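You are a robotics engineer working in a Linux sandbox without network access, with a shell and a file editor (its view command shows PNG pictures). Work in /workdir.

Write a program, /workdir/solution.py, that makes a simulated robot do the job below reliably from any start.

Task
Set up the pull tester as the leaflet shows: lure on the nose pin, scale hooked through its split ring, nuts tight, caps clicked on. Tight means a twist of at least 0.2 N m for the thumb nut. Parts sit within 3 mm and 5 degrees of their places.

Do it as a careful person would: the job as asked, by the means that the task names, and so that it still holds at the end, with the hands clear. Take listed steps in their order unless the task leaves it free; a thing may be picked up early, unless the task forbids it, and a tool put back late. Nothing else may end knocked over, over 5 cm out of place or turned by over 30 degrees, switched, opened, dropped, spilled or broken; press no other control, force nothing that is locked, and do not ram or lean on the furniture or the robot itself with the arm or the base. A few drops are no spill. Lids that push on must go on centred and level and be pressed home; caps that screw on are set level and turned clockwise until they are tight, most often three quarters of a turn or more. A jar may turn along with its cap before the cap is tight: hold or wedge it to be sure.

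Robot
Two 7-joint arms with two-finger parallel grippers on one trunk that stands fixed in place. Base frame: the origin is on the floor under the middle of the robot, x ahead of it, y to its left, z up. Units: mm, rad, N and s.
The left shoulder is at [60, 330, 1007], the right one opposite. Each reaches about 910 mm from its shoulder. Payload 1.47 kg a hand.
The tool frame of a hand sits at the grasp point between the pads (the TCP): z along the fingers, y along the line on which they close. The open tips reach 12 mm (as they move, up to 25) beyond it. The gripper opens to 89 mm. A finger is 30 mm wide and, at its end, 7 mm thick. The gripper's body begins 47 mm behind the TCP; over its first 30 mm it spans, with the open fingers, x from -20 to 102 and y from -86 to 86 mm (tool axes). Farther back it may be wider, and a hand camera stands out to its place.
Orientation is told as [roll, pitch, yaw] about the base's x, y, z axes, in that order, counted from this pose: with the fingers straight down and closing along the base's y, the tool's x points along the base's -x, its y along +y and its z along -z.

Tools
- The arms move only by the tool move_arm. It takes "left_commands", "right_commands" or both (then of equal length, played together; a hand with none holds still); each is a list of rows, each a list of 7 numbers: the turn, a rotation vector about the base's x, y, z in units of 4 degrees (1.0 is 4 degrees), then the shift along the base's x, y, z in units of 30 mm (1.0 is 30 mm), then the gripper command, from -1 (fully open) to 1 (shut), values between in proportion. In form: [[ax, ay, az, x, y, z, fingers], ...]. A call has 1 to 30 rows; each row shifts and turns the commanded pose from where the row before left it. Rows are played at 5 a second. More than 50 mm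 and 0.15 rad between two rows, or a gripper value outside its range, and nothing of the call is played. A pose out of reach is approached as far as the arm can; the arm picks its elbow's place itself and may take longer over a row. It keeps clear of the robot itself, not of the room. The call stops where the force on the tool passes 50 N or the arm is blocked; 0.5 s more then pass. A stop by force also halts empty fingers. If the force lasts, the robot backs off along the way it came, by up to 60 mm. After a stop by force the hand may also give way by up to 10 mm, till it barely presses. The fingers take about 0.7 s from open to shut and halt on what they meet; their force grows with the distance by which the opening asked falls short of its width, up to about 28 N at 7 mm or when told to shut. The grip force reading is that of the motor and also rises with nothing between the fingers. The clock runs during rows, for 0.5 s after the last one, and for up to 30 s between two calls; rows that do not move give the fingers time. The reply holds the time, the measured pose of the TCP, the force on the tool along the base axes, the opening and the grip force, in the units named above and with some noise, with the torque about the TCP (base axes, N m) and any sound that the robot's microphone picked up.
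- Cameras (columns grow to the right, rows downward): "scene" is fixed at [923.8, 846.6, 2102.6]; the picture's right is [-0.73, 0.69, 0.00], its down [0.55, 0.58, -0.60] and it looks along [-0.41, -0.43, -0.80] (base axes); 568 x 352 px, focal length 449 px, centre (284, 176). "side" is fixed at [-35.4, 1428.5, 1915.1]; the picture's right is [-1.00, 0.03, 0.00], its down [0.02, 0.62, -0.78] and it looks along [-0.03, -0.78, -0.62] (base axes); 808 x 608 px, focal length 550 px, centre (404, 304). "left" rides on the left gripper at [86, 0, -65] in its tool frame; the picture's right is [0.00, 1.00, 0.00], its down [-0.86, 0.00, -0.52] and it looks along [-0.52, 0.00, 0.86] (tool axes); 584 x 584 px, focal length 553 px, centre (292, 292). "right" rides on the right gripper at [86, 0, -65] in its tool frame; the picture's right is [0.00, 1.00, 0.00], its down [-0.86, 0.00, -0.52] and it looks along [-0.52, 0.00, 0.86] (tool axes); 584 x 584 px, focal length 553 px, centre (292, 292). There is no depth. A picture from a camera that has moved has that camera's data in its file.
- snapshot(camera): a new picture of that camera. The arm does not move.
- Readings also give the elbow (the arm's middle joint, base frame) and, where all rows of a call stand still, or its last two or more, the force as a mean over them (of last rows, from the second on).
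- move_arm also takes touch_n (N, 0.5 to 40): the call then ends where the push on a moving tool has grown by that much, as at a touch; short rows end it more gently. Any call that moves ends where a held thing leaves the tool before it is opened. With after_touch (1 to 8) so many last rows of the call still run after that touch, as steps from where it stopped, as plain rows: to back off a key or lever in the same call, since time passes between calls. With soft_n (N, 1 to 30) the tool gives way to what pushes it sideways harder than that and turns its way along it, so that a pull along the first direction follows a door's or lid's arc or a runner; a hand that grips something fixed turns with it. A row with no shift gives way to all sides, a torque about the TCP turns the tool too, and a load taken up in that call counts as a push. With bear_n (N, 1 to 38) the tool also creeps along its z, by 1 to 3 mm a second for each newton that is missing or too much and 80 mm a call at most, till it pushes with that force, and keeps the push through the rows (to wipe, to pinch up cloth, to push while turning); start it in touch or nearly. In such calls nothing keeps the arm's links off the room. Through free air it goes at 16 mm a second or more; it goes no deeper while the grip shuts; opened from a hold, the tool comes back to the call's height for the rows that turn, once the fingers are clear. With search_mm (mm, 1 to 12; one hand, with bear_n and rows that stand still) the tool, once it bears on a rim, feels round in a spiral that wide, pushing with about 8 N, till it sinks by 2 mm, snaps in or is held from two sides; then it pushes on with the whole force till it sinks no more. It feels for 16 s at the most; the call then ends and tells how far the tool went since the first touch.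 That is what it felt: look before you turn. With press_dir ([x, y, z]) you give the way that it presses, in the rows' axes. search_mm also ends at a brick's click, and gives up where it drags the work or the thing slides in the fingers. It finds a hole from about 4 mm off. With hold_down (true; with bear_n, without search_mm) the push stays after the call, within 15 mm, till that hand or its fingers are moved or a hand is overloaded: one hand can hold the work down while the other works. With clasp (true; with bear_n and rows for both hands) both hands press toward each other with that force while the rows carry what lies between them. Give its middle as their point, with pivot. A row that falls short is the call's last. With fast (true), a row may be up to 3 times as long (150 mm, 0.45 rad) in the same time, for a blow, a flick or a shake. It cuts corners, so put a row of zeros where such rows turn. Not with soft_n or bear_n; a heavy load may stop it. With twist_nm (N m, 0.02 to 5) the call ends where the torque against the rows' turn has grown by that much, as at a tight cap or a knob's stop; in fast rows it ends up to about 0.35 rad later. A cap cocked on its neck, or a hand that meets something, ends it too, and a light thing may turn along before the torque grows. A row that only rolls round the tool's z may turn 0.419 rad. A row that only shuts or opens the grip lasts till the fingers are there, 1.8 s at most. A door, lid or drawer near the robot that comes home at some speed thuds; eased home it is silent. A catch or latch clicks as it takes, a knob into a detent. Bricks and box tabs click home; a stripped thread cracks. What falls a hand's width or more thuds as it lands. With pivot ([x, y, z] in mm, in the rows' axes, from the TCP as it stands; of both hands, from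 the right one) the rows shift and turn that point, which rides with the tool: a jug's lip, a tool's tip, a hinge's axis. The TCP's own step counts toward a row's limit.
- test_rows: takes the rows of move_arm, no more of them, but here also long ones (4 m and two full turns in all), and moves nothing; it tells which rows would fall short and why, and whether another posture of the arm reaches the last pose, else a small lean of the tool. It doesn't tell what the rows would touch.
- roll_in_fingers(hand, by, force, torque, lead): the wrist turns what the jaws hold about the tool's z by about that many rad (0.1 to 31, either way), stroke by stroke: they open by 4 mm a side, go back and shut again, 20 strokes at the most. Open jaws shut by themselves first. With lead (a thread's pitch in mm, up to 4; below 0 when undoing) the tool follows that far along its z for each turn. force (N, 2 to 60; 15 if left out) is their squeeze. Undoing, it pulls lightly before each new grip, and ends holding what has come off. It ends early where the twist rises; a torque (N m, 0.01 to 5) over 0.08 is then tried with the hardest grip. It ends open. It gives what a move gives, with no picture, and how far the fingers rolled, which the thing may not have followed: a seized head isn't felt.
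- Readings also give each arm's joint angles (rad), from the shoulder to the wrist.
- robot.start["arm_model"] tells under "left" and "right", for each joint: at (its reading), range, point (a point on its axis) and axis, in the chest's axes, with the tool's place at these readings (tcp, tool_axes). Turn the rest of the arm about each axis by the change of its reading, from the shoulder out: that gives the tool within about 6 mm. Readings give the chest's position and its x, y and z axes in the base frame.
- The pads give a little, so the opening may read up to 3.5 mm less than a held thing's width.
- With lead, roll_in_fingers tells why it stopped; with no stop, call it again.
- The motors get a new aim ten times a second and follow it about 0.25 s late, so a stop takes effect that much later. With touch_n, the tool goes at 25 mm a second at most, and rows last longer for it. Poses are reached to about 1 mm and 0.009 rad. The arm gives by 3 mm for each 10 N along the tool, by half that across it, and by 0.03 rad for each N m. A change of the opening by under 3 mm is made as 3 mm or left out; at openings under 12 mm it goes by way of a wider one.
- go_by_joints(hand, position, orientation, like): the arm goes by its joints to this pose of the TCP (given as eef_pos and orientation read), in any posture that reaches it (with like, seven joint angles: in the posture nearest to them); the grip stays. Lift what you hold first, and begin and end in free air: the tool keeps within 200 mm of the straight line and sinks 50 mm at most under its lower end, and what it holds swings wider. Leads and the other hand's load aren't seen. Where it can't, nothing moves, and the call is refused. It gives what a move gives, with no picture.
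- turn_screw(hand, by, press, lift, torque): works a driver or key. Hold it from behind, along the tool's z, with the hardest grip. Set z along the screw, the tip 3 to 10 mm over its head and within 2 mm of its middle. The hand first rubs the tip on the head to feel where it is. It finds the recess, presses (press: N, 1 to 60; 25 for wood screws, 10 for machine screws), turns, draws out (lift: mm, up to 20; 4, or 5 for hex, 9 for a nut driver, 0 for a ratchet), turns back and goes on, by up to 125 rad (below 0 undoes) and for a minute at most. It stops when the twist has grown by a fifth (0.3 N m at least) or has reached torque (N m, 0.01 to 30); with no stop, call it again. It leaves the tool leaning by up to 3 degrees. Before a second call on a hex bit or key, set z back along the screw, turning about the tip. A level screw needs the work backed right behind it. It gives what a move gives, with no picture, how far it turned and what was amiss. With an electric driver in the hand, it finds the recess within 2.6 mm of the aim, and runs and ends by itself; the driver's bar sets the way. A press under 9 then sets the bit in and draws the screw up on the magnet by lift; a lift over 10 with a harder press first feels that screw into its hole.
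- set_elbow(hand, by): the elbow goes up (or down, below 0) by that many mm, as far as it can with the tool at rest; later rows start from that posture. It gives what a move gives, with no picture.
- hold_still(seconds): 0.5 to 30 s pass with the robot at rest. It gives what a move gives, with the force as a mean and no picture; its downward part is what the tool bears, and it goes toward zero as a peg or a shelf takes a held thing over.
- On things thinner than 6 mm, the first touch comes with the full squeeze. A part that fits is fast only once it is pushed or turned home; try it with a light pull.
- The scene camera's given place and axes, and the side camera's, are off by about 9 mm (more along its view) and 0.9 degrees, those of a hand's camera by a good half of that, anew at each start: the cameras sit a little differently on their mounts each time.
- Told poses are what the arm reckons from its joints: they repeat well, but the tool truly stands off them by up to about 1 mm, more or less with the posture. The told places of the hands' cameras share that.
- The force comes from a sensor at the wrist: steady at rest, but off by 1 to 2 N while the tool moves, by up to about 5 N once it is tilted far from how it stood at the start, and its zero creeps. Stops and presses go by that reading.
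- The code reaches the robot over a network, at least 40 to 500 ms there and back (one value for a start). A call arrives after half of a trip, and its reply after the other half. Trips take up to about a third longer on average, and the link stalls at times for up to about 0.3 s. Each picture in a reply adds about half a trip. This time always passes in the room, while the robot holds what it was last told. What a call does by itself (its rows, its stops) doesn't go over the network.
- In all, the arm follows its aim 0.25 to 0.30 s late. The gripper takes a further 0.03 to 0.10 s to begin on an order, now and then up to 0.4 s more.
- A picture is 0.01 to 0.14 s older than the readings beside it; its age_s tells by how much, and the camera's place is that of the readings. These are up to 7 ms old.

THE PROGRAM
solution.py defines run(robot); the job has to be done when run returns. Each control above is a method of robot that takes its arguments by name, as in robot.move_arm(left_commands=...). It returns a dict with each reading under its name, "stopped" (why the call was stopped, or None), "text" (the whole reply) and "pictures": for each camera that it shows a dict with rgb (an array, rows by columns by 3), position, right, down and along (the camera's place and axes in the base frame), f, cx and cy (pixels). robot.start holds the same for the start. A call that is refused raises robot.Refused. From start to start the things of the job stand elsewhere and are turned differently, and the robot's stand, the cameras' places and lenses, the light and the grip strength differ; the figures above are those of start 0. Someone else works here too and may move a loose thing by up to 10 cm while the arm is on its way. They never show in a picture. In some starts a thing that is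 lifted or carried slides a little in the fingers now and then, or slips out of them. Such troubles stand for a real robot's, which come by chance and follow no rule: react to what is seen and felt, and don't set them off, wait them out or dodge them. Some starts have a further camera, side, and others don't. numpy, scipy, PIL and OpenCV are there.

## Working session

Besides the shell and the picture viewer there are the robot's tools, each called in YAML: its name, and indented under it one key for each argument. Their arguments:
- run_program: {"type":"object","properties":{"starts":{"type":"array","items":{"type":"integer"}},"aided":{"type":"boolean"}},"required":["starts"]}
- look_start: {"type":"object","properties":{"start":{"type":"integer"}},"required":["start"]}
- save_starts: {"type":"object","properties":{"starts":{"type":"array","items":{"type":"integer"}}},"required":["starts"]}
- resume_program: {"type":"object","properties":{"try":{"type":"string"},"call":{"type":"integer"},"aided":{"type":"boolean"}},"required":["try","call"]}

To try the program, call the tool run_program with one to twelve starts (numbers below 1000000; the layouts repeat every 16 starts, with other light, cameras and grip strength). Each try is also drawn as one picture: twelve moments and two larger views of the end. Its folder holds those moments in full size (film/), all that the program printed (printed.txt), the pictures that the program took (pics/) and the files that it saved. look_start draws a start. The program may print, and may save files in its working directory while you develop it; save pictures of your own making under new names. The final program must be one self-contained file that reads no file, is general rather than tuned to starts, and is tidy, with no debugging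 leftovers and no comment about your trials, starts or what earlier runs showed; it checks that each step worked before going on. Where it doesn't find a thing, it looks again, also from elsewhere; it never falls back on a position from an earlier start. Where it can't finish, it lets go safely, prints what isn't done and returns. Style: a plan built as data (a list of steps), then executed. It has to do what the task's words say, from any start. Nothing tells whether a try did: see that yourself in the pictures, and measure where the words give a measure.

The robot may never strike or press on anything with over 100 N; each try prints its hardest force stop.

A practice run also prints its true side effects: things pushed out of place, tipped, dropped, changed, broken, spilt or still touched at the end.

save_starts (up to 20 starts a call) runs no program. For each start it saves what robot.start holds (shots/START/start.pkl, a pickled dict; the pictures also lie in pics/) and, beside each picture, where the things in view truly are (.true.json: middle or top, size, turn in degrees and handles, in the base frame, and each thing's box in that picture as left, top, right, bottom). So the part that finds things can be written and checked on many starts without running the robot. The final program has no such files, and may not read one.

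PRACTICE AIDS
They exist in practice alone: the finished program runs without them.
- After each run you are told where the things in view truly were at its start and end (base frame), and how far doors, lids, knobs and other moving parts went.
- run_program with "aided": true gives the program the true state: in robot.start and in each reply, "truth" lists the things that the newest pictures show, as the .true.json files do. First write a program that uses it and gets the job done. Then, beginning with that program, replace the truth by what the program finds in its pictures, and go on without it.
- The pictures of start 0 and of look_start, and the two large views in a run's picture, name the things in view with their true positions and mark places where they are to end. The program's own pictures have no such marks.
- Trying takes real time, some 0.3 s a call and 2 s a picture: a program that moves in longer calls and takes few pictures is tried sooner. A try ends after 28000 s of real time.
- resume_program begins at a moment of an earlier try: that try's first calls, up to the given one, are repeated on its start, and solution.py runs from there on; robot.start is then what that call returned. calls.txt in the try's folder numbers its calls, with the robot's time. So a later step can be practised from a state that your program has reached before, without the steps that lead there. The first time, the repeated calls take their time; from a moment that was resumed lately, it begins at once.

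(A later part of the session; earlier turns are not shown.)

```bash
cd /workdir && cat src/d_search.py
```

```text
# ---------------------------------------------------------------------------
# Finding things by their colours
# ---------------------------------------------------------------------------

# Against the board's grey, as logarithms: lightness, red over green, green over blue; then the spread of each.
COLOURS = {
    'wood': [(0.0, 0.28, 0.40, 0.3, 0.045, 0.06), (-0.35, 0.37, 0.47, 0.5, 0.06, 0.09)],
    'grey': [(-0.03, 0.0, 0.0, 0.1, 0.035, 0.035), (-0.03, 0.0, 0.0, 0.17, 0.035, 0.035)],
    'blue': [(-0.2, -0.10, -0.11, 0.25, 0.05, 0.05)],
    'cloth': [(-0.45, -0.42, -0.10, 0.35, 0.12, 0.07)],
    'white': [(0.9, 0.0, 0.05, 0.2, 0.05, 0.06), (0.3, 0.06, 0.11, 0.4, 0.04, 0.05)],
    'black': [(-1.3, 0.04, 0.03, 0.45, 0.08, 0.09), (-1.4, 0.17, 0.19, 0.35, 0.07, 0.08),
              (-0.65, 0.03, 0.02, 0.22, 0.03, 0.03)],
    'steel': [(-0.8, -0.1, -0.1, 0.5, 0.15, 0.15), (0.6, 0.0, 0.0, 0.5, 0.05, 0.06), (-0.1, 0.06, 0.08, 0.45, 0.06, 0.08)],
    'paper': [(0.45, 0.10, 0.14, 0.3, 0.05, 0.05), (-0.9, -0.02, 0.02, 0.45, 0.12, 0.14)],
    'red': [(-0.65, 1.53, 0.12, 0.4, 0.18, 0.08)],
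    'orange': [(0.2, 0.76, 0.54, 0.2, 0.11, 0.09), (-0.3, 0.93, 0.74, 0.45, 0.09, 0.13)],
    'amber': [(-0.4, 0.64, 0.78, 0.35, 0.13, 0.17), (-0.55, 0.74, 1.1, 0.35, 0.09, 0.18)],
    'brass': [(-0.3, 0.40, 1.2, 0.4, 0.06, 0.2), (0.85, 0.0, 0.6, 0.2, 0.06, 0.3),
              (0.45, 0.18, 1.08, 0.25, 0.12, 0.2), (-1.1, 0.42, 1.05, 0.35, 0.13, 0.32)],
    'dial': [(0.6, 0.14, 0.6, 0.2, 0.07, 0.15), (0.2, 0.27, 0.98, 0.3, 0.08, 0.16), (-0.6, 0.35, 1.0, 0.5, 0.1, 0.3)],
    'yellow': [(0.3, 0.25, 1.15, 0.2, 0.08, 0.22), (-0.25, 0.35, 1.37, 0.45, 0.06, 0.18)],
    'belly': [(-0.25, 0.21, 0.8, 0.35, 0.16, 0.14), (-1.0, 0.1, 0.45, 0.6, 0.15, 0.28)],
    'back': [(-1.3, -0.22, 0.39, 0.45, 0.2, 0.18), (-1.5, 0.0, 0.1, 0.5, 0.1, 0.1)],
}
SHINY = ('brass', 'dial', 'steel')
NEUTRAL = ('grey', 'black')     # their lightness counts against that of the board close by
CONVINCING = 0.55               # the share of a part's edges that the pictures bear out
TABLE_HEIGHT = 740.0
WORKSPACE = ((700, 0), (420, 850))


def colour_odds(view, room):
    """For each colour, a picture of the log odds (within -2 and 2) that a pixel has it."""
    if view.colours is None:
        r, g, b = np.log(np.float32(view.small / view.lens.grey + 0.08)).transpose(2, 0, 1)
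        light = (r + g + b) / 3
        plain = np.exp(3 * light - 200 * ((r - g) ** 2 + (g - b) ** 2)) * (light < 0.45)
        shade = light - cv2.blur(plain * light, (75, 75)) / (cv2.blur(plain, (75, 75)) + 0.02)

        def density(features, row):
            return np.exp(-0.5 * sum(((f - m) / s) ** 2 for f, m, s in zip(features, row, row[3:]))) / math.prod(row[3:])

        likely = {name: sum(density((shade if name in NEUTRAL else light, r - g, g - b), row) for row in rows) / len(rows)
                  for name, rows in COLOURS.items()}
        board, bed = (np.float32(view.cover(thing.shape.solids, thing.T, 2)) for thing in (room.board, room.bed))
        common = {'wood': 1, 'grey': board, 'blue': bed, 'cloth': 0.3 * (1 - board)}
        shares = {name: likely[name] * common.get(name, 0.04) for name in COLOURS}
        total = sum(shares.values())
        view.colours = {name: np.float16(np.clip(np.log((likely[name] + 0.01) / (total - shares[name] + 1)), -2, 2))
                        for name in COLOURS}
        for name in SHINY:
            view.colours[name][(view.small.min(-1) > 175) & (r + g + b > 1.5) & (view.colours[name] < 1)] = 1
        view.colours['any'] = np.zeros(r.shape, np.float16)
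    return view.colours


class Grid:
    """Square cells on the table."""

    def __init__(self, middle, half, cell):
        self.origin, self.cell = np.subtract(middle[:2], half), cell
        self.shape = tuple(int(2 * h / cell) + 1 for h in half)

    def points(self, z):
        cells = np.indices(self.shape).transpose(1, 2, 0)
        return np.dstack([self.origin + cells * self.cell, np.full(self.shape, z)])

    def index(self, points):
        cells = np.rint((points[..., :2] - self.origin) / self.cell).astype(int)
        return np.clip(cells[..., 0], 0, self.shape[0] - 1), np.clip(cells[..., 1], 0, self.shape[1] - 1)

    def chart(self, views, pictures, z):
        """The mean of the views' pictures over the level z, and where it is known; the last channel weighs them."""
        points = self.points(z)
        total = sum(cv2.remap(picture, np.float32(view.project(points) / 2 - 0.25), None, cv2.INTER_LINEAR)
                    for view, picture in zip(views, pictures))
        return total[..., :-1] / np.maximum(total[..., -1:], 1), np.minimum(total[..., -1], 1)


class Ground(Grid):
    """The height of the table and of these things on it."""

    def __init__(self, table, things):
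        super().__init__(*WORKSPACE, 1.0)
        self.table, self.grown = table, {0: np.full(self.shape, table, np.float32)}
        for thing in things:
            for corners, planes in thing.shape.solids:
                self.add(apply(thing.T, corners), planes @ inv(thing.T))
            wires = apply(thing.T, thing.shape.rounds[:, :3])
            np.maximum.at(self.grown[0], self.index(wires), wires[:, 2])

    def add(self, corners, planes):
        cells = np.column_stack(self.index(corners))
        low, high = cells.min(0), cells.max(0) + 1
        inside = np.zeros(high - low, np.uint8)
        cv2.fillConvexPoly(inside, cv2.convexHull(np.int32(cells - low)[:, ::-1]), 1)
        x, y = (self.origin[i] + np.arange(low[i], high[i]) for i in range(2))
        top = np.min([-(a * x[:, None] + b * y + d) / c for a, b, c, d in planes if c > 0.2], axis=0)
        window = self.grown[0][low[0]:high[0], low[1]:high[1]]
        np.maximum(window, inside * np.clip(top, corners[:, 2].min(), corners[:, 2].max()), out=window)

    def height(self, points, grow=0):
        """The height under the points, with all outlines grown (or shrunk) by so many mm."""
        if grow not in self.grown:
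            self.grown[grow] = (cv2.dilate if grow > 0 else cv2.erode)(self.grown[0], disc(abs(grow)))
        return self.grown[grow][self.index(points)]

    def gap(self, points, grow=0):
        """By how much the lowest of the points (last axis but one) clears the ground."""
        return (points[..., 2] - self.height(points, grow)).min(-1)

    def space(self, room):
        """For each cell, how far the bare table or the bare board reaches around it."""
        if 'space' not in self.grown:
            bare = cv2.erode(np.uint8(room.bare), disc(4))[room.grid.index(self.points(0))]
            levels = (bare & (np.abs(self.grown[0] - z) < 0.5) for z in (room.table, room.table + BOARD_THICKNESS))
            self.grown['space'] = sum(cv2.distanceTransform(level, cv2.DIST_L2, 3) for level in levels)
        return self.grown['space']

    def drop(self, points, poses, grow=-4):
        return shifted(poses, -self.gap(apply(poses, points), grow)[..., None] * EZ)


def disc(radius):
    return cv2.getStructuringElement(cv2.MORPH_ELLIPSE, (2 * radius + 1,) * 2)


def slide(chart, template):
    return cv2.filter2D(np.float32(chart), -1, np.float32(template), borderType=cv2.BORDER_CONSTANT)


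def find_board(views):
    """The pose of the board, which with the bed on it is the one large thing that is not the table's warm colour."""
    grid, pictures = Grid(*WORKSPACE, 4.0), []
    for view in views:
        warmth = np.log((view.small[..., 0] + 6.0) / (view.small[..., 2] + 6.0))
        shown = ~view.fingers(6)
        cold = np.clip(np.percentile(warmth[shown], 85) - warmth, 0, 1)
        pictures.append(np.float32(np.dstack([cold * shown, shown])))
    cold, known = grid.chart(views, pictures, TABLE_HEIGHT + 15)
    best, cells = (0, None), Grid((0, 0), (280, 400), grid.cell).points(0)
    for yaw in np.radians(np.arange(-24, 25, 3)):
        local = cells @ rot(yaw * EZ)
        on_board = (np.abs(local[..., :2]) < (120, 350)).all(-1)
        on_bed = (np.abs(local - BED_ON_BOARD)[..., :2] < (50, 180)).all(-1)
        template = 0.66 * on_board + 0.3 * on_bed
        gain = 2 * slide(cold[..., 0], template) - slide(known, template ** 2)
        share = gain.max() / (template ** 2).sum()
        if share > best[0]:
            place = grid.points(TABLE_HEIGHT + BOARD_THICKNESS)[np.unravel_index(gain.argmax(), gain.shape)]
            best = (share, pose(place, rot(yaw * EZ)))
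    return best[1] if best[0] > 0.45 else None


def board_grey(views, board, bed):
    points = apply(board.T, board.shape.patches[(board.shape.colours == 'grey') & (board.shape.patches[:, 5] > 0), :3])
    samples = []
    for view in views:
        pixels = view.project(points)
        u, v = (pixels[view.inside(pixels, 10) & ~view.hidden(points, [bed])] / 2).astype(int).T
        samples.append(view.small[v, u])
    return np.median(np.vstack(samples), axis=0)


class Room:
    """All that has been found: the furniture of the job, the parts, and the stretch of table that parts may lie on."""

    def __init__(self, board, bed):
        self.board, self.bed, self.things = board, bed, [board, bed]
        self.table = board.T[2, 3] - BOARD_THICKNESS
        self.grid = Grid(*WORKSPACE, 4.0)
        self.bare = np.ones(self.grid.shape, bool)

    def without(self, thing):
        return [other for other in self.things if other is not thing]

    def fixed(self):
        return [thing for thing in self.things if thing.home is not None or not thing.kind.holds]

    def loose(self):
        return [thing for thing in self.things if thing.home is None and thing.kind.holds]

    def move_bed(self, T):
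        self.bed.T = T
        for thing in self.things:
            if thing.home is not None:
                thing.T = T @ thing.home

    def level(self):
        """Takes the heights of board, table and leaflet from the bed, whose edges are the sharpest."""
        self.table = self.bed.T[2, 3] - BED_THICKNESS - BOARD_THICKNESS
        for thing in self.without(self.bed):
            thing.T[2, 3] = self.table + BOARD_THICKNESS * (thing is self.board)

    def add_leaflet(self, views):
        behind = self.board.T @ pose([(255, y, -BOARD_THICKNESS) for y in (-120, 0, 120)])
        leaflet = Thing(LEAFLET, Search(LEAFLET, views, self, []).climb(behind, 22, 0.06, 0, 11)[0])
        fit(views, {leaflet: [5, 5, 0.01, 1e-4, 1e-4, 0.03]}, self.things, ROUGH)
        self.things.append(leaflet)

    def chart_table(self, views):
        """Keeps the board and the wood around it, and so leaves out the floor, the wall and large things."""
        pictures = []
        for view in views:
            shown = ~np.any([view.fingers(2)] + [view.cover(thing.shape.solids, thing.T, 2) for thing in self.fixed()], 0)
            pictures.append(np.float32(np.dstack([(colour_odds(view, self)['wood'] > 0) * shown, shown])))
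        wood = self.grid.chart(views, pictures, self.table)[0][..., 0] > 0.4
        wood = cv2.morphologyEx(np.uint8(wood), cv2.MORPH_OPEN, disc(2)) > 0
        on_board = (np.abs(apply(inv(self.board.T), self.grid.points(0))[..., :2]) < (135, 365)).all(-1)
        self.bare = cv2.erode(cv2.morphologyEx(np.uint8(wood | on_board), cv2.MORPH_CLOSE, disc(12)), disc(1)) > 0

    def off_table(self, view):
        v, u = np.indices(view.small.shape[:2]) * 2 + 0.5
        rays = np.dstack([u - view.centre[0], v - view.centre[1], np.full(u.shape, view.f)]) @ view.T[:3, :3].T
        hits = view.eye + rays * (self.table - view.eye[2]) / np.minimum(rays[..., 2:], -1)
        return ~self.bare[self.grid.index(hits)]


class Search:
    """What some views say about where a part of one kind may be, the other things being where they are.

    Parts that are fitted higher over the bed than `level` lie on it, and not under it."""

    def __init__(self, kind, views, room, others, level=math.inf):
        self.kind, self.room, self.others = kind, room, others
        self.ground = Ground(room.table, [thing for thing in room.fixed()
                                          if thing in others and (thing.home is None or thing.home[2, 3] < level)])
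        self.names, codes = np.unique(kind.shape.colours, return_inverse=True)
        self.least = 0.42 if 'black' in self.names else 0.27        # shadows pass for black
        self.random = np.random.default_rng(0)
        areas, count = kind.shape.patches[:, 6], 2000 if kind is LEAFLET else 240
        picked = np.searchsorted(np.cumsum(areas), (np.arange(count) + self.random.random(count)) / count * areas.sum())
        self.patches, self.codes, self.area = kind.shape.patches[picked], codes[picked], areas.sum() / count
        self.pictures = {view: self.evidence(view) for view in views}
        self.backdrop = functools.cache(self.backdrop)

    def evidence(self, view):
        """The odds for each of the part's colours, and as last channel how much a pixel counts."""
        odds = colour_odds(view, self.room)
        picture = np.float32(np.dstack([odds[name] for name in self.names] + [odds['any'] + 1]))
        for thing in self.others:
            if thing.kind is not BOARD and view.inside(view.project(thing.middle), -400):
                taken = view.cover(thing.shape.solids[thing.kind is BED:], thing.T, 2)
                if thing in self.room.fixed() and thing.kind is not LEAFLET:
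                    theirs = np.max([odds[name][taken] for name in set(thing.shape.colours) - {'any'}], axis=0)
                    taken[taken] = theirs > picture[taken, :-1][:, self.names != 'any'].max(-1) - 1
                picture[taken] = np.append(np.full(len(self.names), -0.1), 0.2)
        picture[view.fingers(2) | self.room.off_table(view)] = 0
        picture[[0, -1]] = picture[:, [0, -1]] = 0
        return picture

    def backdrop(self, view):
        """Points on the edges of the other things, and how plainly this view shows each."""
        found = [Edges(view, thing, self.others, 3) for thing in self.others if thing.kind is not LEAFLET]
        return (np.vstack([apply(edges.thing.T, edges.points) for edges in found] + [np.zeros((0, 3))]),
                np.concatenate([(edges.misses(0.7)[1] - 0.25) * np.minimum(edges.weights, 1) for edges in found] + [[]]))

    def seen_through(self, thing, view):
        """How much shows of other things' edges that the part would hide."""
        points, plainness = self.backdrop(view)
        return max(plainness[view.hidden(points, [thing])].sum(), 0)

    def seeing(self, points):
        return [view for view in self.pictures if view.inside(view.project(points), 5).any()]

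    def weigh(self, poses):
        """For each pose: the mean odds over what shows, the area that a view shows, and the share that is seen."""
        points = apply(poses, self.patches[:, :3])
        normals = self.patches[:, 3:6] @ np.swapaxes(poses[..., :3, :3], -1, -2)
        odds, area, looks = np.zeros((3,) + points.shape[:-1])
        for view in self.seeing(points[..., ::24, :]):
            facing = np.maximum(dot(normals, unit(view.eye - points)), 0) * self.area
            u, v = np.moveaxis(np.clip(view.project(points) / 2 + 0.25, 0, view.size // 2 - 1).astype(int), -1, 0)
            counts = self.pictures[view][v, u, -1]
            odds += self.pictures[view][v, u, self.codes] * facing
            area += counts * facing
            looks += counts
        odds, area = dot(odds, 1 / np.maximum(looks, 1)), dot(area, 1 / np.maximum(looks, 1))
        return odds / np.maximum(area, 1), area, np.minimum(looks, 1).mean(-1)

    def score(self, poses):
        odds, area, _ = self.weigh(poses)
        return np.sqrt(area) * (odds - 1 + np.cos(self.kind.leaning(poses)))

    def climb(self, poses, shift, turn, tilt, rounds):
        """Improves each pose by trying many near it, and nearer with each round. Returns them best first."""
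        parents = np.repeat(poses[:, None], 4, axis=1)
        for narrow in 0.75 ** np.arange(rounds):
            tried = np.tile(parents, (1, 9, 1, 1))
            steps = self.random.normal(size=tried.shape[:2] + (6,)) * narrow * [shift, shift, 0, tilt, tilt, turn]
            steps *= self.random.random(steps.shape) < 0.6
            steps[:, :4] = 0
            tried = shifted(turned(tried, steps[..., 3:], apply(tried, self.kind.middle)), steps[..., :3])
            tried = self.ground.drop(self.kind.shape.skin, tried)
            scores = self.score(tried)
            parents = np.take_along_axis(tried, np.argsort(-scores, axis=1)[:, :4, None, None], axis=1)
        return parents[np.argsort(-scores.max(1)), 0]

    def guesses(self, middle, half):
        """For the strongest patches of the part's telling colours: the part lying there in each of its ways."""
        kind, grid = self.kind, Grid(middle, half, 4.0)
        telling = ~np.isin(self.names, ('any', 'steel'))
        marked = self.patches[telling[self.codes], :3]
        anchor, size = marked.mean(0), norm(marked.std(0))
        pictures = [np.dstack([np.maximum(picture[..., :-1][..., telling].max(-1), 0), picture[..., -1]])
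                    for picture in self.pictures.values()]
        chart = grid.chart(self.pictures, pictures, self.room.table + 20)[0][..., 0]
        heat = cv2.GaussianBlur(chart, (0, 0), 0.6 * size / grid.cell, borderType=cv2.BORDER_CONSTANT)
        peaks = np.argwhere((heat == cv2.dilate(heat, disc(4))) & (heat > max(0.08, 0.25 * heat.max())))
        found = []
        for peak in sorted(peaks, key=lambda peak: -heat[tuple(peak)])[:10]:
            R = rot(np.outer(np.arange(24) * PI / 12, EZ)) @ np.array(kind.rests)[:, None]
            poses = self.ground.drop(kind.shape.skin, pose(np.append(grid.origin + grid.cell * peak, 0) - R @ anchor, R))
            scores = self.score(poses)
            found.append((scores.max(), poses[np.arange(len(poses)), scores.argmax(1)]))
        return [poses for _, poses in sorted(found, key=lambda pair: -pair[0])]

    def rested(self, T):
        """The pose that the part tips into from this one, its middle staying over the same spot."""
        turns = np.arange(13) * 2.4
        ways = np.column_stack([np.cos(turns), np.sin(turns), 0 * turns]) * (turns > 0)[:, None]
        angle = 0.06
        for _ in range(30):
            tried = self.ground.drop(self.kind.shape.cloud, turned(T, angle * ways, apply(T, self.kind.middle)), -1)
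            best = (apply(tried, self.kind.middle)[:, 2] + 0.02 * (turns > 0)).argmin()
            T, angle, ways = tried[best], angle * (1 if best else 0.5), ways @ rot(0.3 * EZ)
            if angle < 0.01:
                break
        return T

    def sharpen(self, T, passes, resting):
        """The part fitted to the edges near that pose, with marks for the fit."""
        thing = Thing(self.kind, self.rested(self.kind.levelled(T)) if resting else T)
        views = self.seeing(apply(T, thing.shape.hull))
        flat = resting and self.kind.leaning(thing.T) < 0.04
        if flat:
            thing.T = self.ground.drop(thing.shape.cloud, self.kind.levelled(thing.T), -1)
        rise, tilt = (0.01 if self.kind.sheet else 0.2, 0.002) if flat else (0.7, 0.04) if resting else (2, 0.1)
        fit(views, {thing: [3, 3, rise, tilt, tilt, 0.2]}, self.others, passes)
        borne, due = support(views, thing, self.others)
        thing.through = sum(self.seen_through(thing, view) for view in views) / max(due, 1)
        borne -= 2 * thing.through * due
        odds, area, thing.seen = self.weigh(thing.T)
        cloud = apply(thing.T, thing.shape.cloud)
        afloat = max(self.ground.gap(cloud, -1), -self.ground.gap(cloud, -4))
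        thing.odds, thing.borne, thing.resting, thing.afloat = odds, borne / max(due, 40), resting, afloat
        thing.merit = (((1 + 0.06 * resting) * borne - 0.33 * due) / max(len(views), 1) + 0.015 * odds * area
                       - 2 * np.clip(afloat - 1, 0, 3) + 2 * thing.T[2, 2])
        return thing

    def best_of(self, poses, ways, *rivals):
        things = [self.sharpen(T, ROUGH[1:] + FINE, resting) for T in poses for resting in ways]
        return max(things + list(rivals), key=operator.attrgetter('merit'))

    def settle(self, poses):
        """The best of these poses and of others turned from it."""
        pair = [self.best_of(poses, [resting]) for resting in (False, True)]
        best = self.best_of([], [], *pair)
        if best.odds > 0 and best.borne > 0.15:
            if self.kind.leaning(best.T) > 0.04 or best.borne < CONVINCING:
                pair[0] = self.best_of([best.T @ shake for shake in self.kind.shakes], [False], pair[0])
            for thing in pair:
                best = self.best_of([thing.T @ twin for twin in self.kind.twins], [thing.resting], thing, best)
            best = self.best_of([best.T], (False, True), best)
        return best

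    def likely(self, thing):
        return thing.odds > min(0.3, 1.8 - 4 * thing.borne) and thing.borne > self.least

    def find(self, middle, half, known=()):
        """Goes through the spots where the part may be till it is plainly there, and else takes the likeliest."""
        found = []
        for poses in self.guesses(middle, half) or [()]:
            if len(poses):
                poses = self.climb(self.climb(poses, 6, 0.2, 0.2, 3)[:3], 3, 0.12, 0.15, 8)
                scores = self.score(poses)
                poses = poses[scores >= scores[0] - 0.3 * abs(scores[0])]
            poses, known = [*poses, *known], ()
            found += filter(self.likely, [self.settle(poses)] if poses else [])
            if any(thing.borne > CONVINCING and thing.odds > 0.7 for thing in found):
                break
        return max(found, key=operator.attrgetter('merit'), default=None)


def confirm(thing, view, room):
    """Whether one more view shows the part where its earlier views did; if so, it is fitted to them all."""
    others, again = room.without(thing), Thing(thing.kind, thing.T)
    tilt = 0.03 if thing.kind.leaning(thing.T) > 0.02 else 0.002
    fit(thing.views + [view], {again: [1, 1, 0.3, tilt, tilt, 0.02]}, others, ROUGH[1:] + FINE)
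    fit([view], {again: [0.5, 0.5, 0.1, 0.002, 0.002, 0.005]}, others, ROUGH[2:] + FINE)
    borne, due = support([view], again, others)
    odds = Search(thing.kind, [view], room, others).weigh(again.T)[0]
    thing.T = again.T
    return borne > due * (0.15 if odds > 0 else 0.42)


def find_in_hand(view, thing, others):
    """The pose of a held part. It counts as slid or turned between the pads only where the picture clearly says so."""
    axes, pads = view.tool[:3, :3], apply(view.tool, 16 * EZ)
    roll = 0.05 if thing.kind is LURE else 0.008

    def fitted(T, spreads, passes):
        guess = Thing(thing.kind, T)
        fit([view], {guess: spreads}, others, passes, axes, lying=False)
        borne, due = support([view], guess, others)
        return borne / (due + 15), due, guess.T

    share, due, still = fitted(thing.T, [0.5, 0.3, 0.5, roll, 0.01, roll], ROUGH[2:] + FINE)
    slid = max((fitted(shifted(turned(thing.T, axes @ (0, turn, 0), pads), axes @ (x, 0, z)),
                       [1.5, 0.4, 1.5, roll, 0.03, roll], ROUGH + FINE)
                for x, z, turn in np.vstack([np.zeros(3), np.diag([4, 4, 0.15]), -np.diag([4, 4, 0.15])])),
               key=operator.itemgetter(0))
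    return slid[2] if slid[0] > share + 0.1 and due > 35 else still
```

```bash
cd /workdir && cat src/c_vision.py src/b_parts.py
```

```text
# ---------------------------------------------------------------------------
# Pictures, and fitting shapes to their edges
# ---------------------------------------------------------------------------

CAMERA = pose((86.3, 0, -65), np.stack([EY, -unit([0.8565, 0, 0.516]), unit([-0.516, 0, 0.8565])], 1))
TONES = np.uint8(255 * np.linspace(0, 1, 256) ** 0.65)
ROUGH = ((12, 4), (8, 2.5), (5, 1.5))       # passes of a fit: pixels searched, and pixels of scatter expected
FINE = ((4, 1.2), (3, 0.8))


class Lens:
    """What the pictures have told of one hand: how its camera sits, how far the arm stands off its readings,
    and what colour the grey board has for it."""

    def __init__(self):
        self.mount, self.shift, self.grey = np.zeros(6), np.zeros(3), None
        self.matrix, self.vector = 0.002 * np.eye(6), np.zeros(6)

    def tool(self, picture, tcp):
        """The tool's pose for a picture. The camera's told place is steadier than the last reading of the TCP,
        but off it by two fixed amounts, one of which turns with the tool."""
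        left, _, right = np.linalg.svd(np.stack([picture[key] for key in ('right', 'down', 'along')], 1))
        T = pose(picture['position'], left @ right) @ inv(CAMERA)
        rows = np.hstack([T[:3, :3], np.eye(3)])
        self.matrix += rows.T @ rows
        self.vector += rows.T @ (T[:3, 3] - tcp)
        return shifted(T, -rows @ np.linalg.solve(self.matrix, self.vector))


class View:
    """A hand camera's picture."""

    def __init__(self, picture, lens, tool, opening):
        self.told = tool @ CAMERA
        self.lens, self.own, self.hand = lens, np.zeros(6), finger_shape(round(float(opening)))
        self.f, self.centre = picture['f'], np.array([picture['cx'], picture['cy']]) - 0.5
        rgb = np.ascontiguousarray(picture['rgb'], np.uint8)
        self.size = np.array(rgb.shape[1::-1])
        self.tones = cv2.GaussianBlur(TONES[rgb], (0, 0), 0.8)
        self.small = cv2.resize(rgb, None, fx=0.5, fy=0.5, interpolation=cv2.INTER_AREA)
        self.colours = None
        self.locate()

    def locate(self):
        self.T = stepped(stepped(shifted(self.told, self.lens.shift), self.lens.mount), self.own)
        self.eye, self.back = self.T[:3, 3], inv(self.T)
        self.tool = shifted(self.told, self.lens.shift) @ inv(CAMERA)

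    def project(self, points):
        local = apply(self.back, points)
        return local[..., :2] / np.maximum(local[..., 2:], 20) * self.f + self.centre

    def inside(self, pixels, margin=0):
        return ((pixels > margin) & (pixels < self.size - 1 - margin)).all(-1)

    def hidden(self, points, things):
        hidden, rays = np.zeros(len(points), bool), unit(points - self.eye)
        for shape, T in [(self.hand, self.tool)] + [(thing.shape, thing.T) for thing in things]:
            toward = T[:3, 3] - self.eye
            near = np.flatnonzero((rays @ toward) ** 2 > toward @ toward - shape.radius ** 2)
            if len(near):
                hidden[near] |= shape.hides(-toward @ T[:3, :3], (points[near] - T[:3, 3]) @ T[:3, :3])
        return hidden

    def cover(self, solids, T, grow):
        """Where these solids lie in the small picture."""
        mask = np.zeros(self.small.shape[:2], np.uint8)
        for corners, _ in solids:
            outline = np.clip(self.project(apply(T, corners)) / 2, -4000, 4000).astype(np.int32)
            cv2.fillConvexPoly(mask, cv2.convexHull(outline), 1)
        return cv2.dilate(mask, np.ones((2 * grow + 1,) * 2, np.uint8)) > 0

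    def fingers(self, grow):
        return self.cover(self.hand.solids, self.tool, grow)


class Edges:
    """The steps in a picture's colour that lie near the edges of a thing."""

    def __init__(self, view, thing, others, reach, lying=True):
        points, tangents, weights = thing.shape.edges(apply(inv(thing.T), view.eye))
        placed = apply(thing.T, points)
        if lying:
            weights = weights * np.where(placed[:, 2] < apply(thing.T, thing.shape.hull)[:, 2].min() + 1.2, 0.15, 1)
        keep = np.flatnonzero((weights > 0) & view.inside(view.project(placed), reach + 3))
        keep = keep[~view.hidden(placed[keep], [thing] + [other for other in others if other is not thing])]
        self.view, self.thing, self.points, self.weights = view, thing, points[keep], weights[keep]
        self.pixels = view.project(placed[keep])
        along = unit(view.project(apply(thing.T, points[keep] + 0.1 * tangents[keep])) - self.pixels)
        self.normals = along[:, ::-1] * [1, -1]
        self.places = self.strengths = np.zeros((0, 4))
        if len(keep):
            self.scan(along, reach)

    def scan(self, along, reach):
        steps = np.arange(-reach - 1, reach + 1.1, 0.5)
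        lines = self.pixels[:, None] + self.normals[:, None] * steps[:, None]
        profile = sum(cv2.remap(self.view.tones, np.float32(lines + along[:, None] * aside), None,
                                cv2.INTER_CUBIC).astype(np.float32) for aside in (-1.5, 0, 1.5)) / 3
        slope = norm(profile[:, 3:] - profile[:, :-3]) / 1.5
        peaks = slope[:, 1:-1] * ((slope[:, 1:-1] > slope[:, :-2]) & (slope[:, 1:-1] >= slope[:, 2:]))
        rows, best = np.arange(len(lines))[:, None], np.argsort(-peaks, 1)[:, :4]
        before, top, after = (slope[rows, best + i] for i in range(3))
        between = np.clip((before - after) / np.minimum(before - 2 * top + after, -1e-6), -1, 1)
        self.places = steps[best + 2] + 0.25 + 0.25 * between
        strengths = np.maximum(peaks[rows, best] - 1.5, 0)
        self.strengths = strengths / (strengths + 6)

    def misses(self, scatter):
        """For each point: by how many pixels the picture's edge lies off it, and how sure that edge is."""
        moved = self.view.project(apply(self.thing.T, self.points)) - self.pixels
        misses = self.places - (moved * self.normals).sum(1)[:, None]
        fits = self.strengths * np.exp(-0.5 * (misses / scatter) ** 2)
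        total = fits.sum(1)
        return (fits * misses).sum(1) / (total + 1e-9), (fits * self.strengths).sum(1) / (total + 0.08)

    def slopes(self):
        """The points, and the pixels by which each moves across its edge for a mm along the base's axes."""
        placed, T = apply(self.thing.T, self.points), self.view.T
        local = apply(inv(T), placed)
        inward = -(self.normals * local[:, :2]).sum(1) / local[:, 2]
        return placed, np.column_stack([self.normals, inward]) * (self.view.f / local[:, 2:]) @ T[:3, :3].T


def fit(views, spreads, others, passes, axes=np.eye(3), lying=True, cameras=False):
    """Moves things till their edges lie on those of the pictures.

    spreads tells for each thing how far it may be off: mm along and rad about `axes`.
    With `cameras`, the lenses and the place of each view are corrected too."""
    blocks = dict(spreads)
    moved = {thing: np.zeros(6) for thing in spreads}
    for view in views if cameras else ():
        blocks.update({view: [0.35] * 3 + [0.001] * 3, (view.lens, 'mount'): [7] * 3 + [0.015] * 3,
                       (view.lens, 'shift'): [0.8] * 3})
        moved.update({view: view.own, (view.lens, 'mount'): view.lens.mount, (view.lens, 'shift'): view.lens.shift})
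    ends = np.cumsum([len(spread) for spread in blocks.values()])
    columns = {key: np.arange(end - len(blocks[key]), end) for key, end in zip(blocks, ends)}
    spread = np.concatenate(list(blocks.values())).astype(float)
    for reach, scatter in passes:
        found = [Edges(view, thing, others, reach, lying) for view in views for thing in spreads]
        for _ in range(3):
            matrix = np.eye(len(spread))
            vector = -np.concatenate([moved[key] for key in blocks]) / spread
            for edges in found:
                view, thing = edges.view, edges.thing
                misses, sure = edges.misses(scatter)
                points, slopes = edges.slopes()
                rows = {thing: np.hstack([slopes @ axes, np.cross(points - thing.middle, slopes) @ axes])}
                if cameras:
                    R, arms = view.T[:3, :3], points - view.eye
                    rows[view] = rows[view.lens, 'mount'] = -np.hstack([slopes @ R, np.cross(arms, slopes) @ R])
                    rows[view.lens, 'shift'] = -slopes
                used = np.concatenate([columns[key] for key in rows])
                jacobian = np.hstack(list(rows.values())) * spread[used]
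                weights = sure * edges.weights
                weights = weights / math.sqrt(1 + weights.sum() / 10) / max(0.6, scatter / 2) ** 2
                matrix[np.ix_(used, used)] += jacobian.T @ (jacobian * weights[:, None])
                vector[used] += jacobian.T @ (weights * misses)
            change = np.linalg.solve(matrix, vector) * spread
            for key in blocks:
                moved[key] += change[columns[key]]
            for thing in spreads:
                step = change[columns[thing]]
                thing.T = shifted(turned(thing.T, axes @ step[3:], thing.middle), axes @ step[:3])
            for view in views if cameras else ():
                view.locate()


def register(view, things, reach=24):
    """Turns a view till the edges of these things lie on those of its picture, however far off they were."""
    found = [Edges(view, thing, things, 3) for thing in things]
    pixels, normals, weights = (np.concatenate([getattr(edges, name) for edges in found])
                                for name in ('pixels', 'normals', 'weights'))
    if (weights > 0.5).sum() < 100:
        return
    down, right = np.gradient(np.float32(cv2.resize(view.tones, view.small.shape[1::-1])), axis=(0, 1))
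    ways, (u, v) = np.rint(np.arctan2(normals[:, 1], normals[:, 0]) * 8 / PI) % 8, (pixels / 2).astype(int).T
    score = 0
    for way in range(8):
        slope = norm(right * math.cos(way * PI / 8) + down * math.sin(way * PI / 8))
        strength, marks = slope / (slope + 8), np.zeros(slope.shape, np.float32)
        np.add.at(marks, (v, u), weights * (ways == way))
        strength = cv2.GaussianBlur(strength, (0, 0), 1.2) - cv2.GaussianBlur(strength, (0, 0), 5)
        score += cv2.matchTemplate(np.pad(strength, reach), marks, cv2.TM_CCORR)
    v, u = 2 * (np.array(np.unravel_index(score.argmax(), score.shape)) - reach) / view.f
    view.own[3:5] += (v, -u)
    view.locate()


def calibrate(views, things, passes, rounds):
    """Fits these level things and the cameras to each other, till the cameras stay as they are."""
    for _ in range(rounds):
        before = np.array([view.lens.mount for view in views])
        for view in views:
            register(view, things)
        fit(views, dict.fromkeys(things, [6, 6, 3, 1e-4, 1e-4, 0.03]), things, passes, cameras=True)
        if np.abs(before - [view.lens.mount for view in views]).max() < 0.3:
            break


def support(views, thing, others):
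    """How much of the thing's edges the pictures bear out, and how much of them should show."""
    found = [Edges(view, thing, others, 3, lying=False) for view in views]
    return (sum(edges.misses(0.7)[1] @ edges.weights for edges in found), sum(edges.weights.sum() for edges in found))


# ---------------------------------------------------------------------------
# The things of the job. Each part is drawn the way round it sits on the bed.
# ---------------------------------------------------------------------------

SIDES = (-1, 1)
BOARD_THICKNESS, BED_THICKNESS = 10.0, 14.0
BED_ON_BOARD = (60, 23, BED_THICKNESS)
STUD_X, STUD_Y, STUD_TOP = 32, 107, 50
SOCKET_X, SOCKET_YS = -36, (59, -15)
PIVOT = (30, -130, 0)
PEG_X = -30


def board_shape():
    s = Shape(4).box((-120, 120), (-350, 350), (-BOARD_THICKNESS, 0), 'grey', 0.15)
    for y in (-225.2, -295.2):
        s.box((65.5, 104.5), (y - 5.8, y + 5.8), (0, 11), 'wood', 0.15)
    for i in SIDES:
        s.box((-75 + 3.3 * i, -75 + 10.5 * i), (-150, -100), (0, 11.5), 'wood', 0.15)
    return s.done()


def bed_shape():
    s = Shape().box((-50, 50), (-180, 180), (-BED_THICKNESS, 0), 'blue', 0.2, bevel=1.5)
    for i in SIDES:
        s.lathe((STUD_X * i, STUD_Y, 0), [(0, 2.7), (28, 2.7)], 'steel', rims=())
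        s.lathe((STUD_X * i, STUD_Y, 0), [(28, 2.9), (STUD_TOP - 1, 2.9), (STUD_TOP, 2.1)], 'steel', rims=(-1,))
        for y in SOCKET_YS:
            s.box((SOCKET_X - 12, SOCKET_X + 12), (y + 9.3 * i, y + 12 * i), (0, 12.6), 'steel')
            s.box((SOCKET_X + 9.3 * i, SOCKET_X + 12 * i), (y - 9.3, y + 9.3), (0, 12.6), 'steel')
    for y in (-10, -94):
        s.box((-20.1, 20.1), (y - 7, y + 7), (0, 18.2), 'white')
        for i in SIDES:
            s.box((16 * i, 20.1 * i), (y - 7, y + 7), (18.2, 24.5), 'white')
    s.lathe((0, 162.5, 0), [(0, 4.7), (16, 4.7)], 'steel').lathe((0, 162.5, 0), [(16, 1.2), (28.5, 1.2)], 'steel')
    s.lathe(PIVOT, [(0, 3.85), (21.3, 3.85)], 'steel').lathe((-37.7, -116.2, 0), [(0, 2.4), (10, 2.4)], 'steel')
    return s.done()


def leaflet_shape():
    return Shape(7).tent(96.5, 210, 265, 'paper').done()


def cradle_shape():
    s = Shape().box((-44, 44), (-28, 28), (0, 12), 'white')
    for i in SIDES:
        s.hole((STUD_X * i, 0, 12), 3.3).hole((STUD_X * i, 0, 0), 3.3, up=-1)
        for j in SIDES:
            s.box((16 * i, 19 * i), (16 * j, 28 * j), (12, 17), 'white')
    return s.done()


def lure_shape():
    profile = [(-47, 2.6), (-38, 5.0), (-26, 7.6), (-12, 10.8), (2, 12.8), (16, 13.8), (26, 13.4), (36, 11.9),
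               (44, 9.9), (50, 6.2), (53, 2.8), (54.5, 0.5)]
    s = Shape().lathe((0, 0, 0), profile, 'belly', axes=[0.66 * EZ, EX, EY], rims=())
    s.paint(lambda p: p[0] > -1, 'back')
    return s.ring((0, 58.5, 0), 4.15, 1.05).ring((0, -56.25, 0), 5.8, 1.2).done()


def bridge_shape():
    s = Shape().box((-43, 43), (-10.9, 10.9), (18.3, 26.2), 'orange')
    for i in SIDES:
        s.box((21.2 * i, 43 * i), (-10.9, 10.9), (0, 18.3), 'orange')
        s.hole((STUD_X * i, 0, 26.2), 3.4).hole((STUD_X * i, 0, 0), 3.4, up=-1)
    return s.done()


def nut_shape():
    s = Shape(1.5).lathe((0, 0, 0), [(0, 8), (3.8, 8)], 'brass', weight=0.5)
    s.lathe((0, 0, 0), [(3.8, 11.9), (4.8, 12.85), (13, 12.85), (14, 11.9)], 'brass')
    return s.hole((0, 0, 14), 3.4).hole((0, 0, 0), 3.4, up=-1).done()


def lever_shape():
    s = Shape().box((-84.8, 12), (-9.85, 9.85), (0, 11.8), 'steel')
    s.box((-124.7, -84.8), (-10.8, 10.8), (0, 15.3), 'red', bevel=2.5)
    s.lathe((PEG_X, 0, 0), [(11.8, 7.45), (24, 7.45)], 'steel').lathe((PEG_X, 0, 0), [(24, 3.35), (42, 3.35)], 'steel')
    return s.hole((0, 0, 11.8), 4.47).done()


def cap_shape(colour, bore):
    s = Shape(1.5).lathe((0, 0, 0), [(0, 9.5), (13.7, 9.5), (15.3, 6), (16, 1)], colour, rims=(0, 1))
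    return s.hole((0, 0, 0), bore, up=-1, weight=3).done()


def scale_shape():
    s = Shape().box((-14, 14), (-62, 62), (0, 16), 'brass')
    s.paint(lambda p: p[2] > 15.9, 'dial')
    s.ring((0, -80, 8), 8.45, 2.5).wire([(0, -62, 8), (0, -70.5, 8)], 1.25)
    return s.wire([(0, 62, 8.3), (0, 94, 8.3), (0, 97.4, 5), (0, 97.8, -4.4), (0, 97, -8.7)], 1, 1.5).done()


def post_shape():
    s = Shape(1.5).box((-7.9, 7.9), (-1.7, 7.9), (0, 60), 'black', 0.4)
    s.box((-2.45, 2.45), (-7.9, -1.7), (0, 14), 'black', 0.4)
    for i in SIDES:
        s.box((2.45 * i, 7.9 * i), (-7.9, -1.7), (0, 58), 'black', 0.4)
        s.box((3.5 * i, 7.9 * i), (-7.9, -1.7), (58, 60), 'black', 0.4)
    s.stress(lambda p: abs(p[2] - 30) > 29.9, 2.2)      # its ends tell best which way the groove faces
    return s.done()


def guard_shape():
    return Shape().box((-1.85, 1.85), (-34.4, 34.4), (0, 62), 'amber').done()


class Kind:
    """What is known of a sort of part.

    rests: the directions that may point up where it lies;  spins: in how many turns about its z it is the same;
    twins: the turns about `middle` after which it looks nearly the same;
    holds: closing axis, width, and middle and half size of the faces that the pads may take;
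    rolls: (rest, lean) for a part that is let go leaning, and then tips the rest of the way;
    sheet: the thickness along x of a plain sheet, which is also the same upside down."""

    def __init__(self, name, shape, middle, rests=(), holds=(), spins=1, twins=(), rolls=(), sheet=0.0):
        self.name, self.shape, self.middle = name, shape, np.array(middle, float)
        self.holds, self.rolls, self.round, self.sheet = holds, rolls, spins > 2, sheet
        self.rests = [rot(swing(np.array(up, float), EZ)) for up in rests]
        self.spins = pose(R=rot(np.outer(np.arange(spins) * 2 * PI / spins, EZ)))
        if sheet:
            self.spins = np.vstack([self.spins, turned(self.spins, PI * EX, self.middle)])
        self.twins = [turned(np.eye(4), turn, self.middle) for turn in twins]
        if self.round:
            heights, turns = np.linspace(-0.98, 0.98, 60), 2.4 * np.arange(60)
            shakes = np.arccos(heights)[:, None] * np.column_stack([np.cos(turns), np.sin(turns), 0 * turns])
        else:
            shakes = [angle * axis for axis in np.eye(3) for angle in (-0.35, -0.15, 0.15, 0.35)]
            shakes += list(np.outer(np.arange(1, 12) * PI / 6, np.eye(3)[np.ptp(shape.hull, axis=0).argmax()]))
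        self.shakes = [turned(np.eye(4), turn, self.middle) for turn in shakes]
        ups = np.array(rests or [EZ], float)
        self.ups = np.vstack([ups @ spin[:3, :3] for spin in self.spins])

    def leaning(self, poses):
        """The angle by which the part is off lying flat."""
        return np.arccos(np.clip((poses[..., 2, :3] @ self.ups.T).max(-1), -1, 1))

    def levelled(self, T):
        up = self.ups[(self.ups @ T[2, :3]).argmax()]
        if self.round and up[2] == 0:
            up = unit(T[2, :3] * (1, 1, 0))
        return turned(T, swing(T[:3, :3] @ up, EZ), apply(T, self.middle))


FLIPS = (PI * EX, PI * EY, PI * EZ)
ANY_WAY = (EZ, EX, -EZ)
TO_UPRIGHT = [(0, rot(i * PI / 4 * EZ) @ (0.45 * EX)) for i in range(8)]
QUARTERS = [rotvec(rot(i * PI / 2 * EZ) @ rot(j * PI * EX)) for j in range(2) for i in range(4)][1:]

BOARD = Kind('board', board_shape(), (0, 0, 0))
BED = Kind('bed', bed_shape(), (0, 0, 0))
LEAFLET = Kind('leaflet', leaflet_shape(), (-96, 0, 0))
CRADLE = Kind('cradle', cradle_shape(), (0, 0, 6), (EZ, -EZ, EX), [(EY, 56, (0, 0, 6), (15, 0, 6))],
              spins=2, twins=FLIPS[:1])
LURE = Kind('lure', lure_shape(), (0, 12, 0), (EZ, -EZ), [(EX, 27.6, (0, 13, 0), (0, 10, 3))], twins=FLIPS[1:2])
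BRIDGE = Kind('bridge', bridge_shape(), (0, 0, 14), (EZ, EY, EX, -EZ),
              [(EY, 21.8, (0, 0, 22.2), (20, 0, 4))]
              + [(EY, 21.8, (32 * i, 0, 16), (11, 0, 10)) for i in SIDES]
              + [(EZ, 26.2, (32 * i, 0, 13.1), (11, 11, 0)) for i in SIDES], spins=2, twins=FLIPS[:1])
NUT = Kind('thumb nut', nut_shape(), (0, 0, 8.9), ANY_WAY, [(EY, 25.5, (0, 0, 8.9), (1.5, 0, 4.5))],
           spins=24, twins=FLIPS[:1], rolls=TO_UPRIGHT)
LEVER = Kind('lever', lever_shape(), (-45, 0, 7), (EZ, EY, -EY),
             [(EY, 19.7, (x, 0, 6), (15, 0, 6)) for x in (-5, -22, -45)] + [(EY, 21.6, (-103, 0, 8), (15, 0, 5))]
             + [(EZ, 11.8, (-61, 0, 5.9), (15, 10, 0))], rolls=[(0, 0.7 * i * EX) for i in SIDES])
PIVOT_CAP, PEG_CAP = (Kind(name, shape, (0, 0, 7.5), ANY_WAY, [(EY, 19, (0, 0, 7), (1, 0, 6.5))],
                           spins=24, twins=FLIPS[:1], rolls=TO_UPRIGHT + [(1, 0.4 * i * EY) for i in SIDES])
                      for name, shape in (('pivot cap', cap_shape('black', 4.25)), ('peg cap', cap_shape('yellow', 3.9))))
SCALE = Kind('scale', scale_shape(), (0, 0, 8), (EZ, EX, -EX, -EZ),
             [(EX, 28, (0, y, 8), (0, 15, 8)) for y in (-40, -12, 0, 12, 40)]
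             + [(EZ, 16, (x, y, 8), (7, 15, 0)) for x in (-7, 7) for y in (-25, 0, 25)],
             twins=FLIPS, rolls=[(0, 0.7 * i * EY) for i in SIDES])
POST = Kind('post', post_shape(), (0, 0, 30), (EZ, EX, -EX, EY, -EY, -EZ),
            [(EX, 15.8, (0, 0, z), (0, 8, 10)) for z in (14, 34, 50)]
            + [(EY, 15.8, (0, 0, z), (8, 0, 10)) for z in (14, 34, 50)], twins=QUARTERS)
GUARD = Kind('guard', guard_shape(), (0, 0, 31), (EZ, EX),
             [(EX, 3.7, (0, 0, 50), (0, 15, 12)), (EY, 68.8, (0, 0, 54), (1.8, 0, 8))],
             spins=2, twins=[PI / 2 * EX], sheet=3.7)


class Thing:
    """A body in the room.

    home: its pose on the bed, once it has been fitted there;  views: those in which it was last seen closely;
    caught: whether a thread or a catch holds it;  fast: whether it is tight, or has clicked home."""

    def __init__(self, kind, T):
        self.kind, self.shape, self.T = kind, kind.shape, T
        self.home, self.views, self.caught, self.fast = None, [], False, False

    @property
    def middle(self):
        return apply(self.T, self.kind.middle)
```

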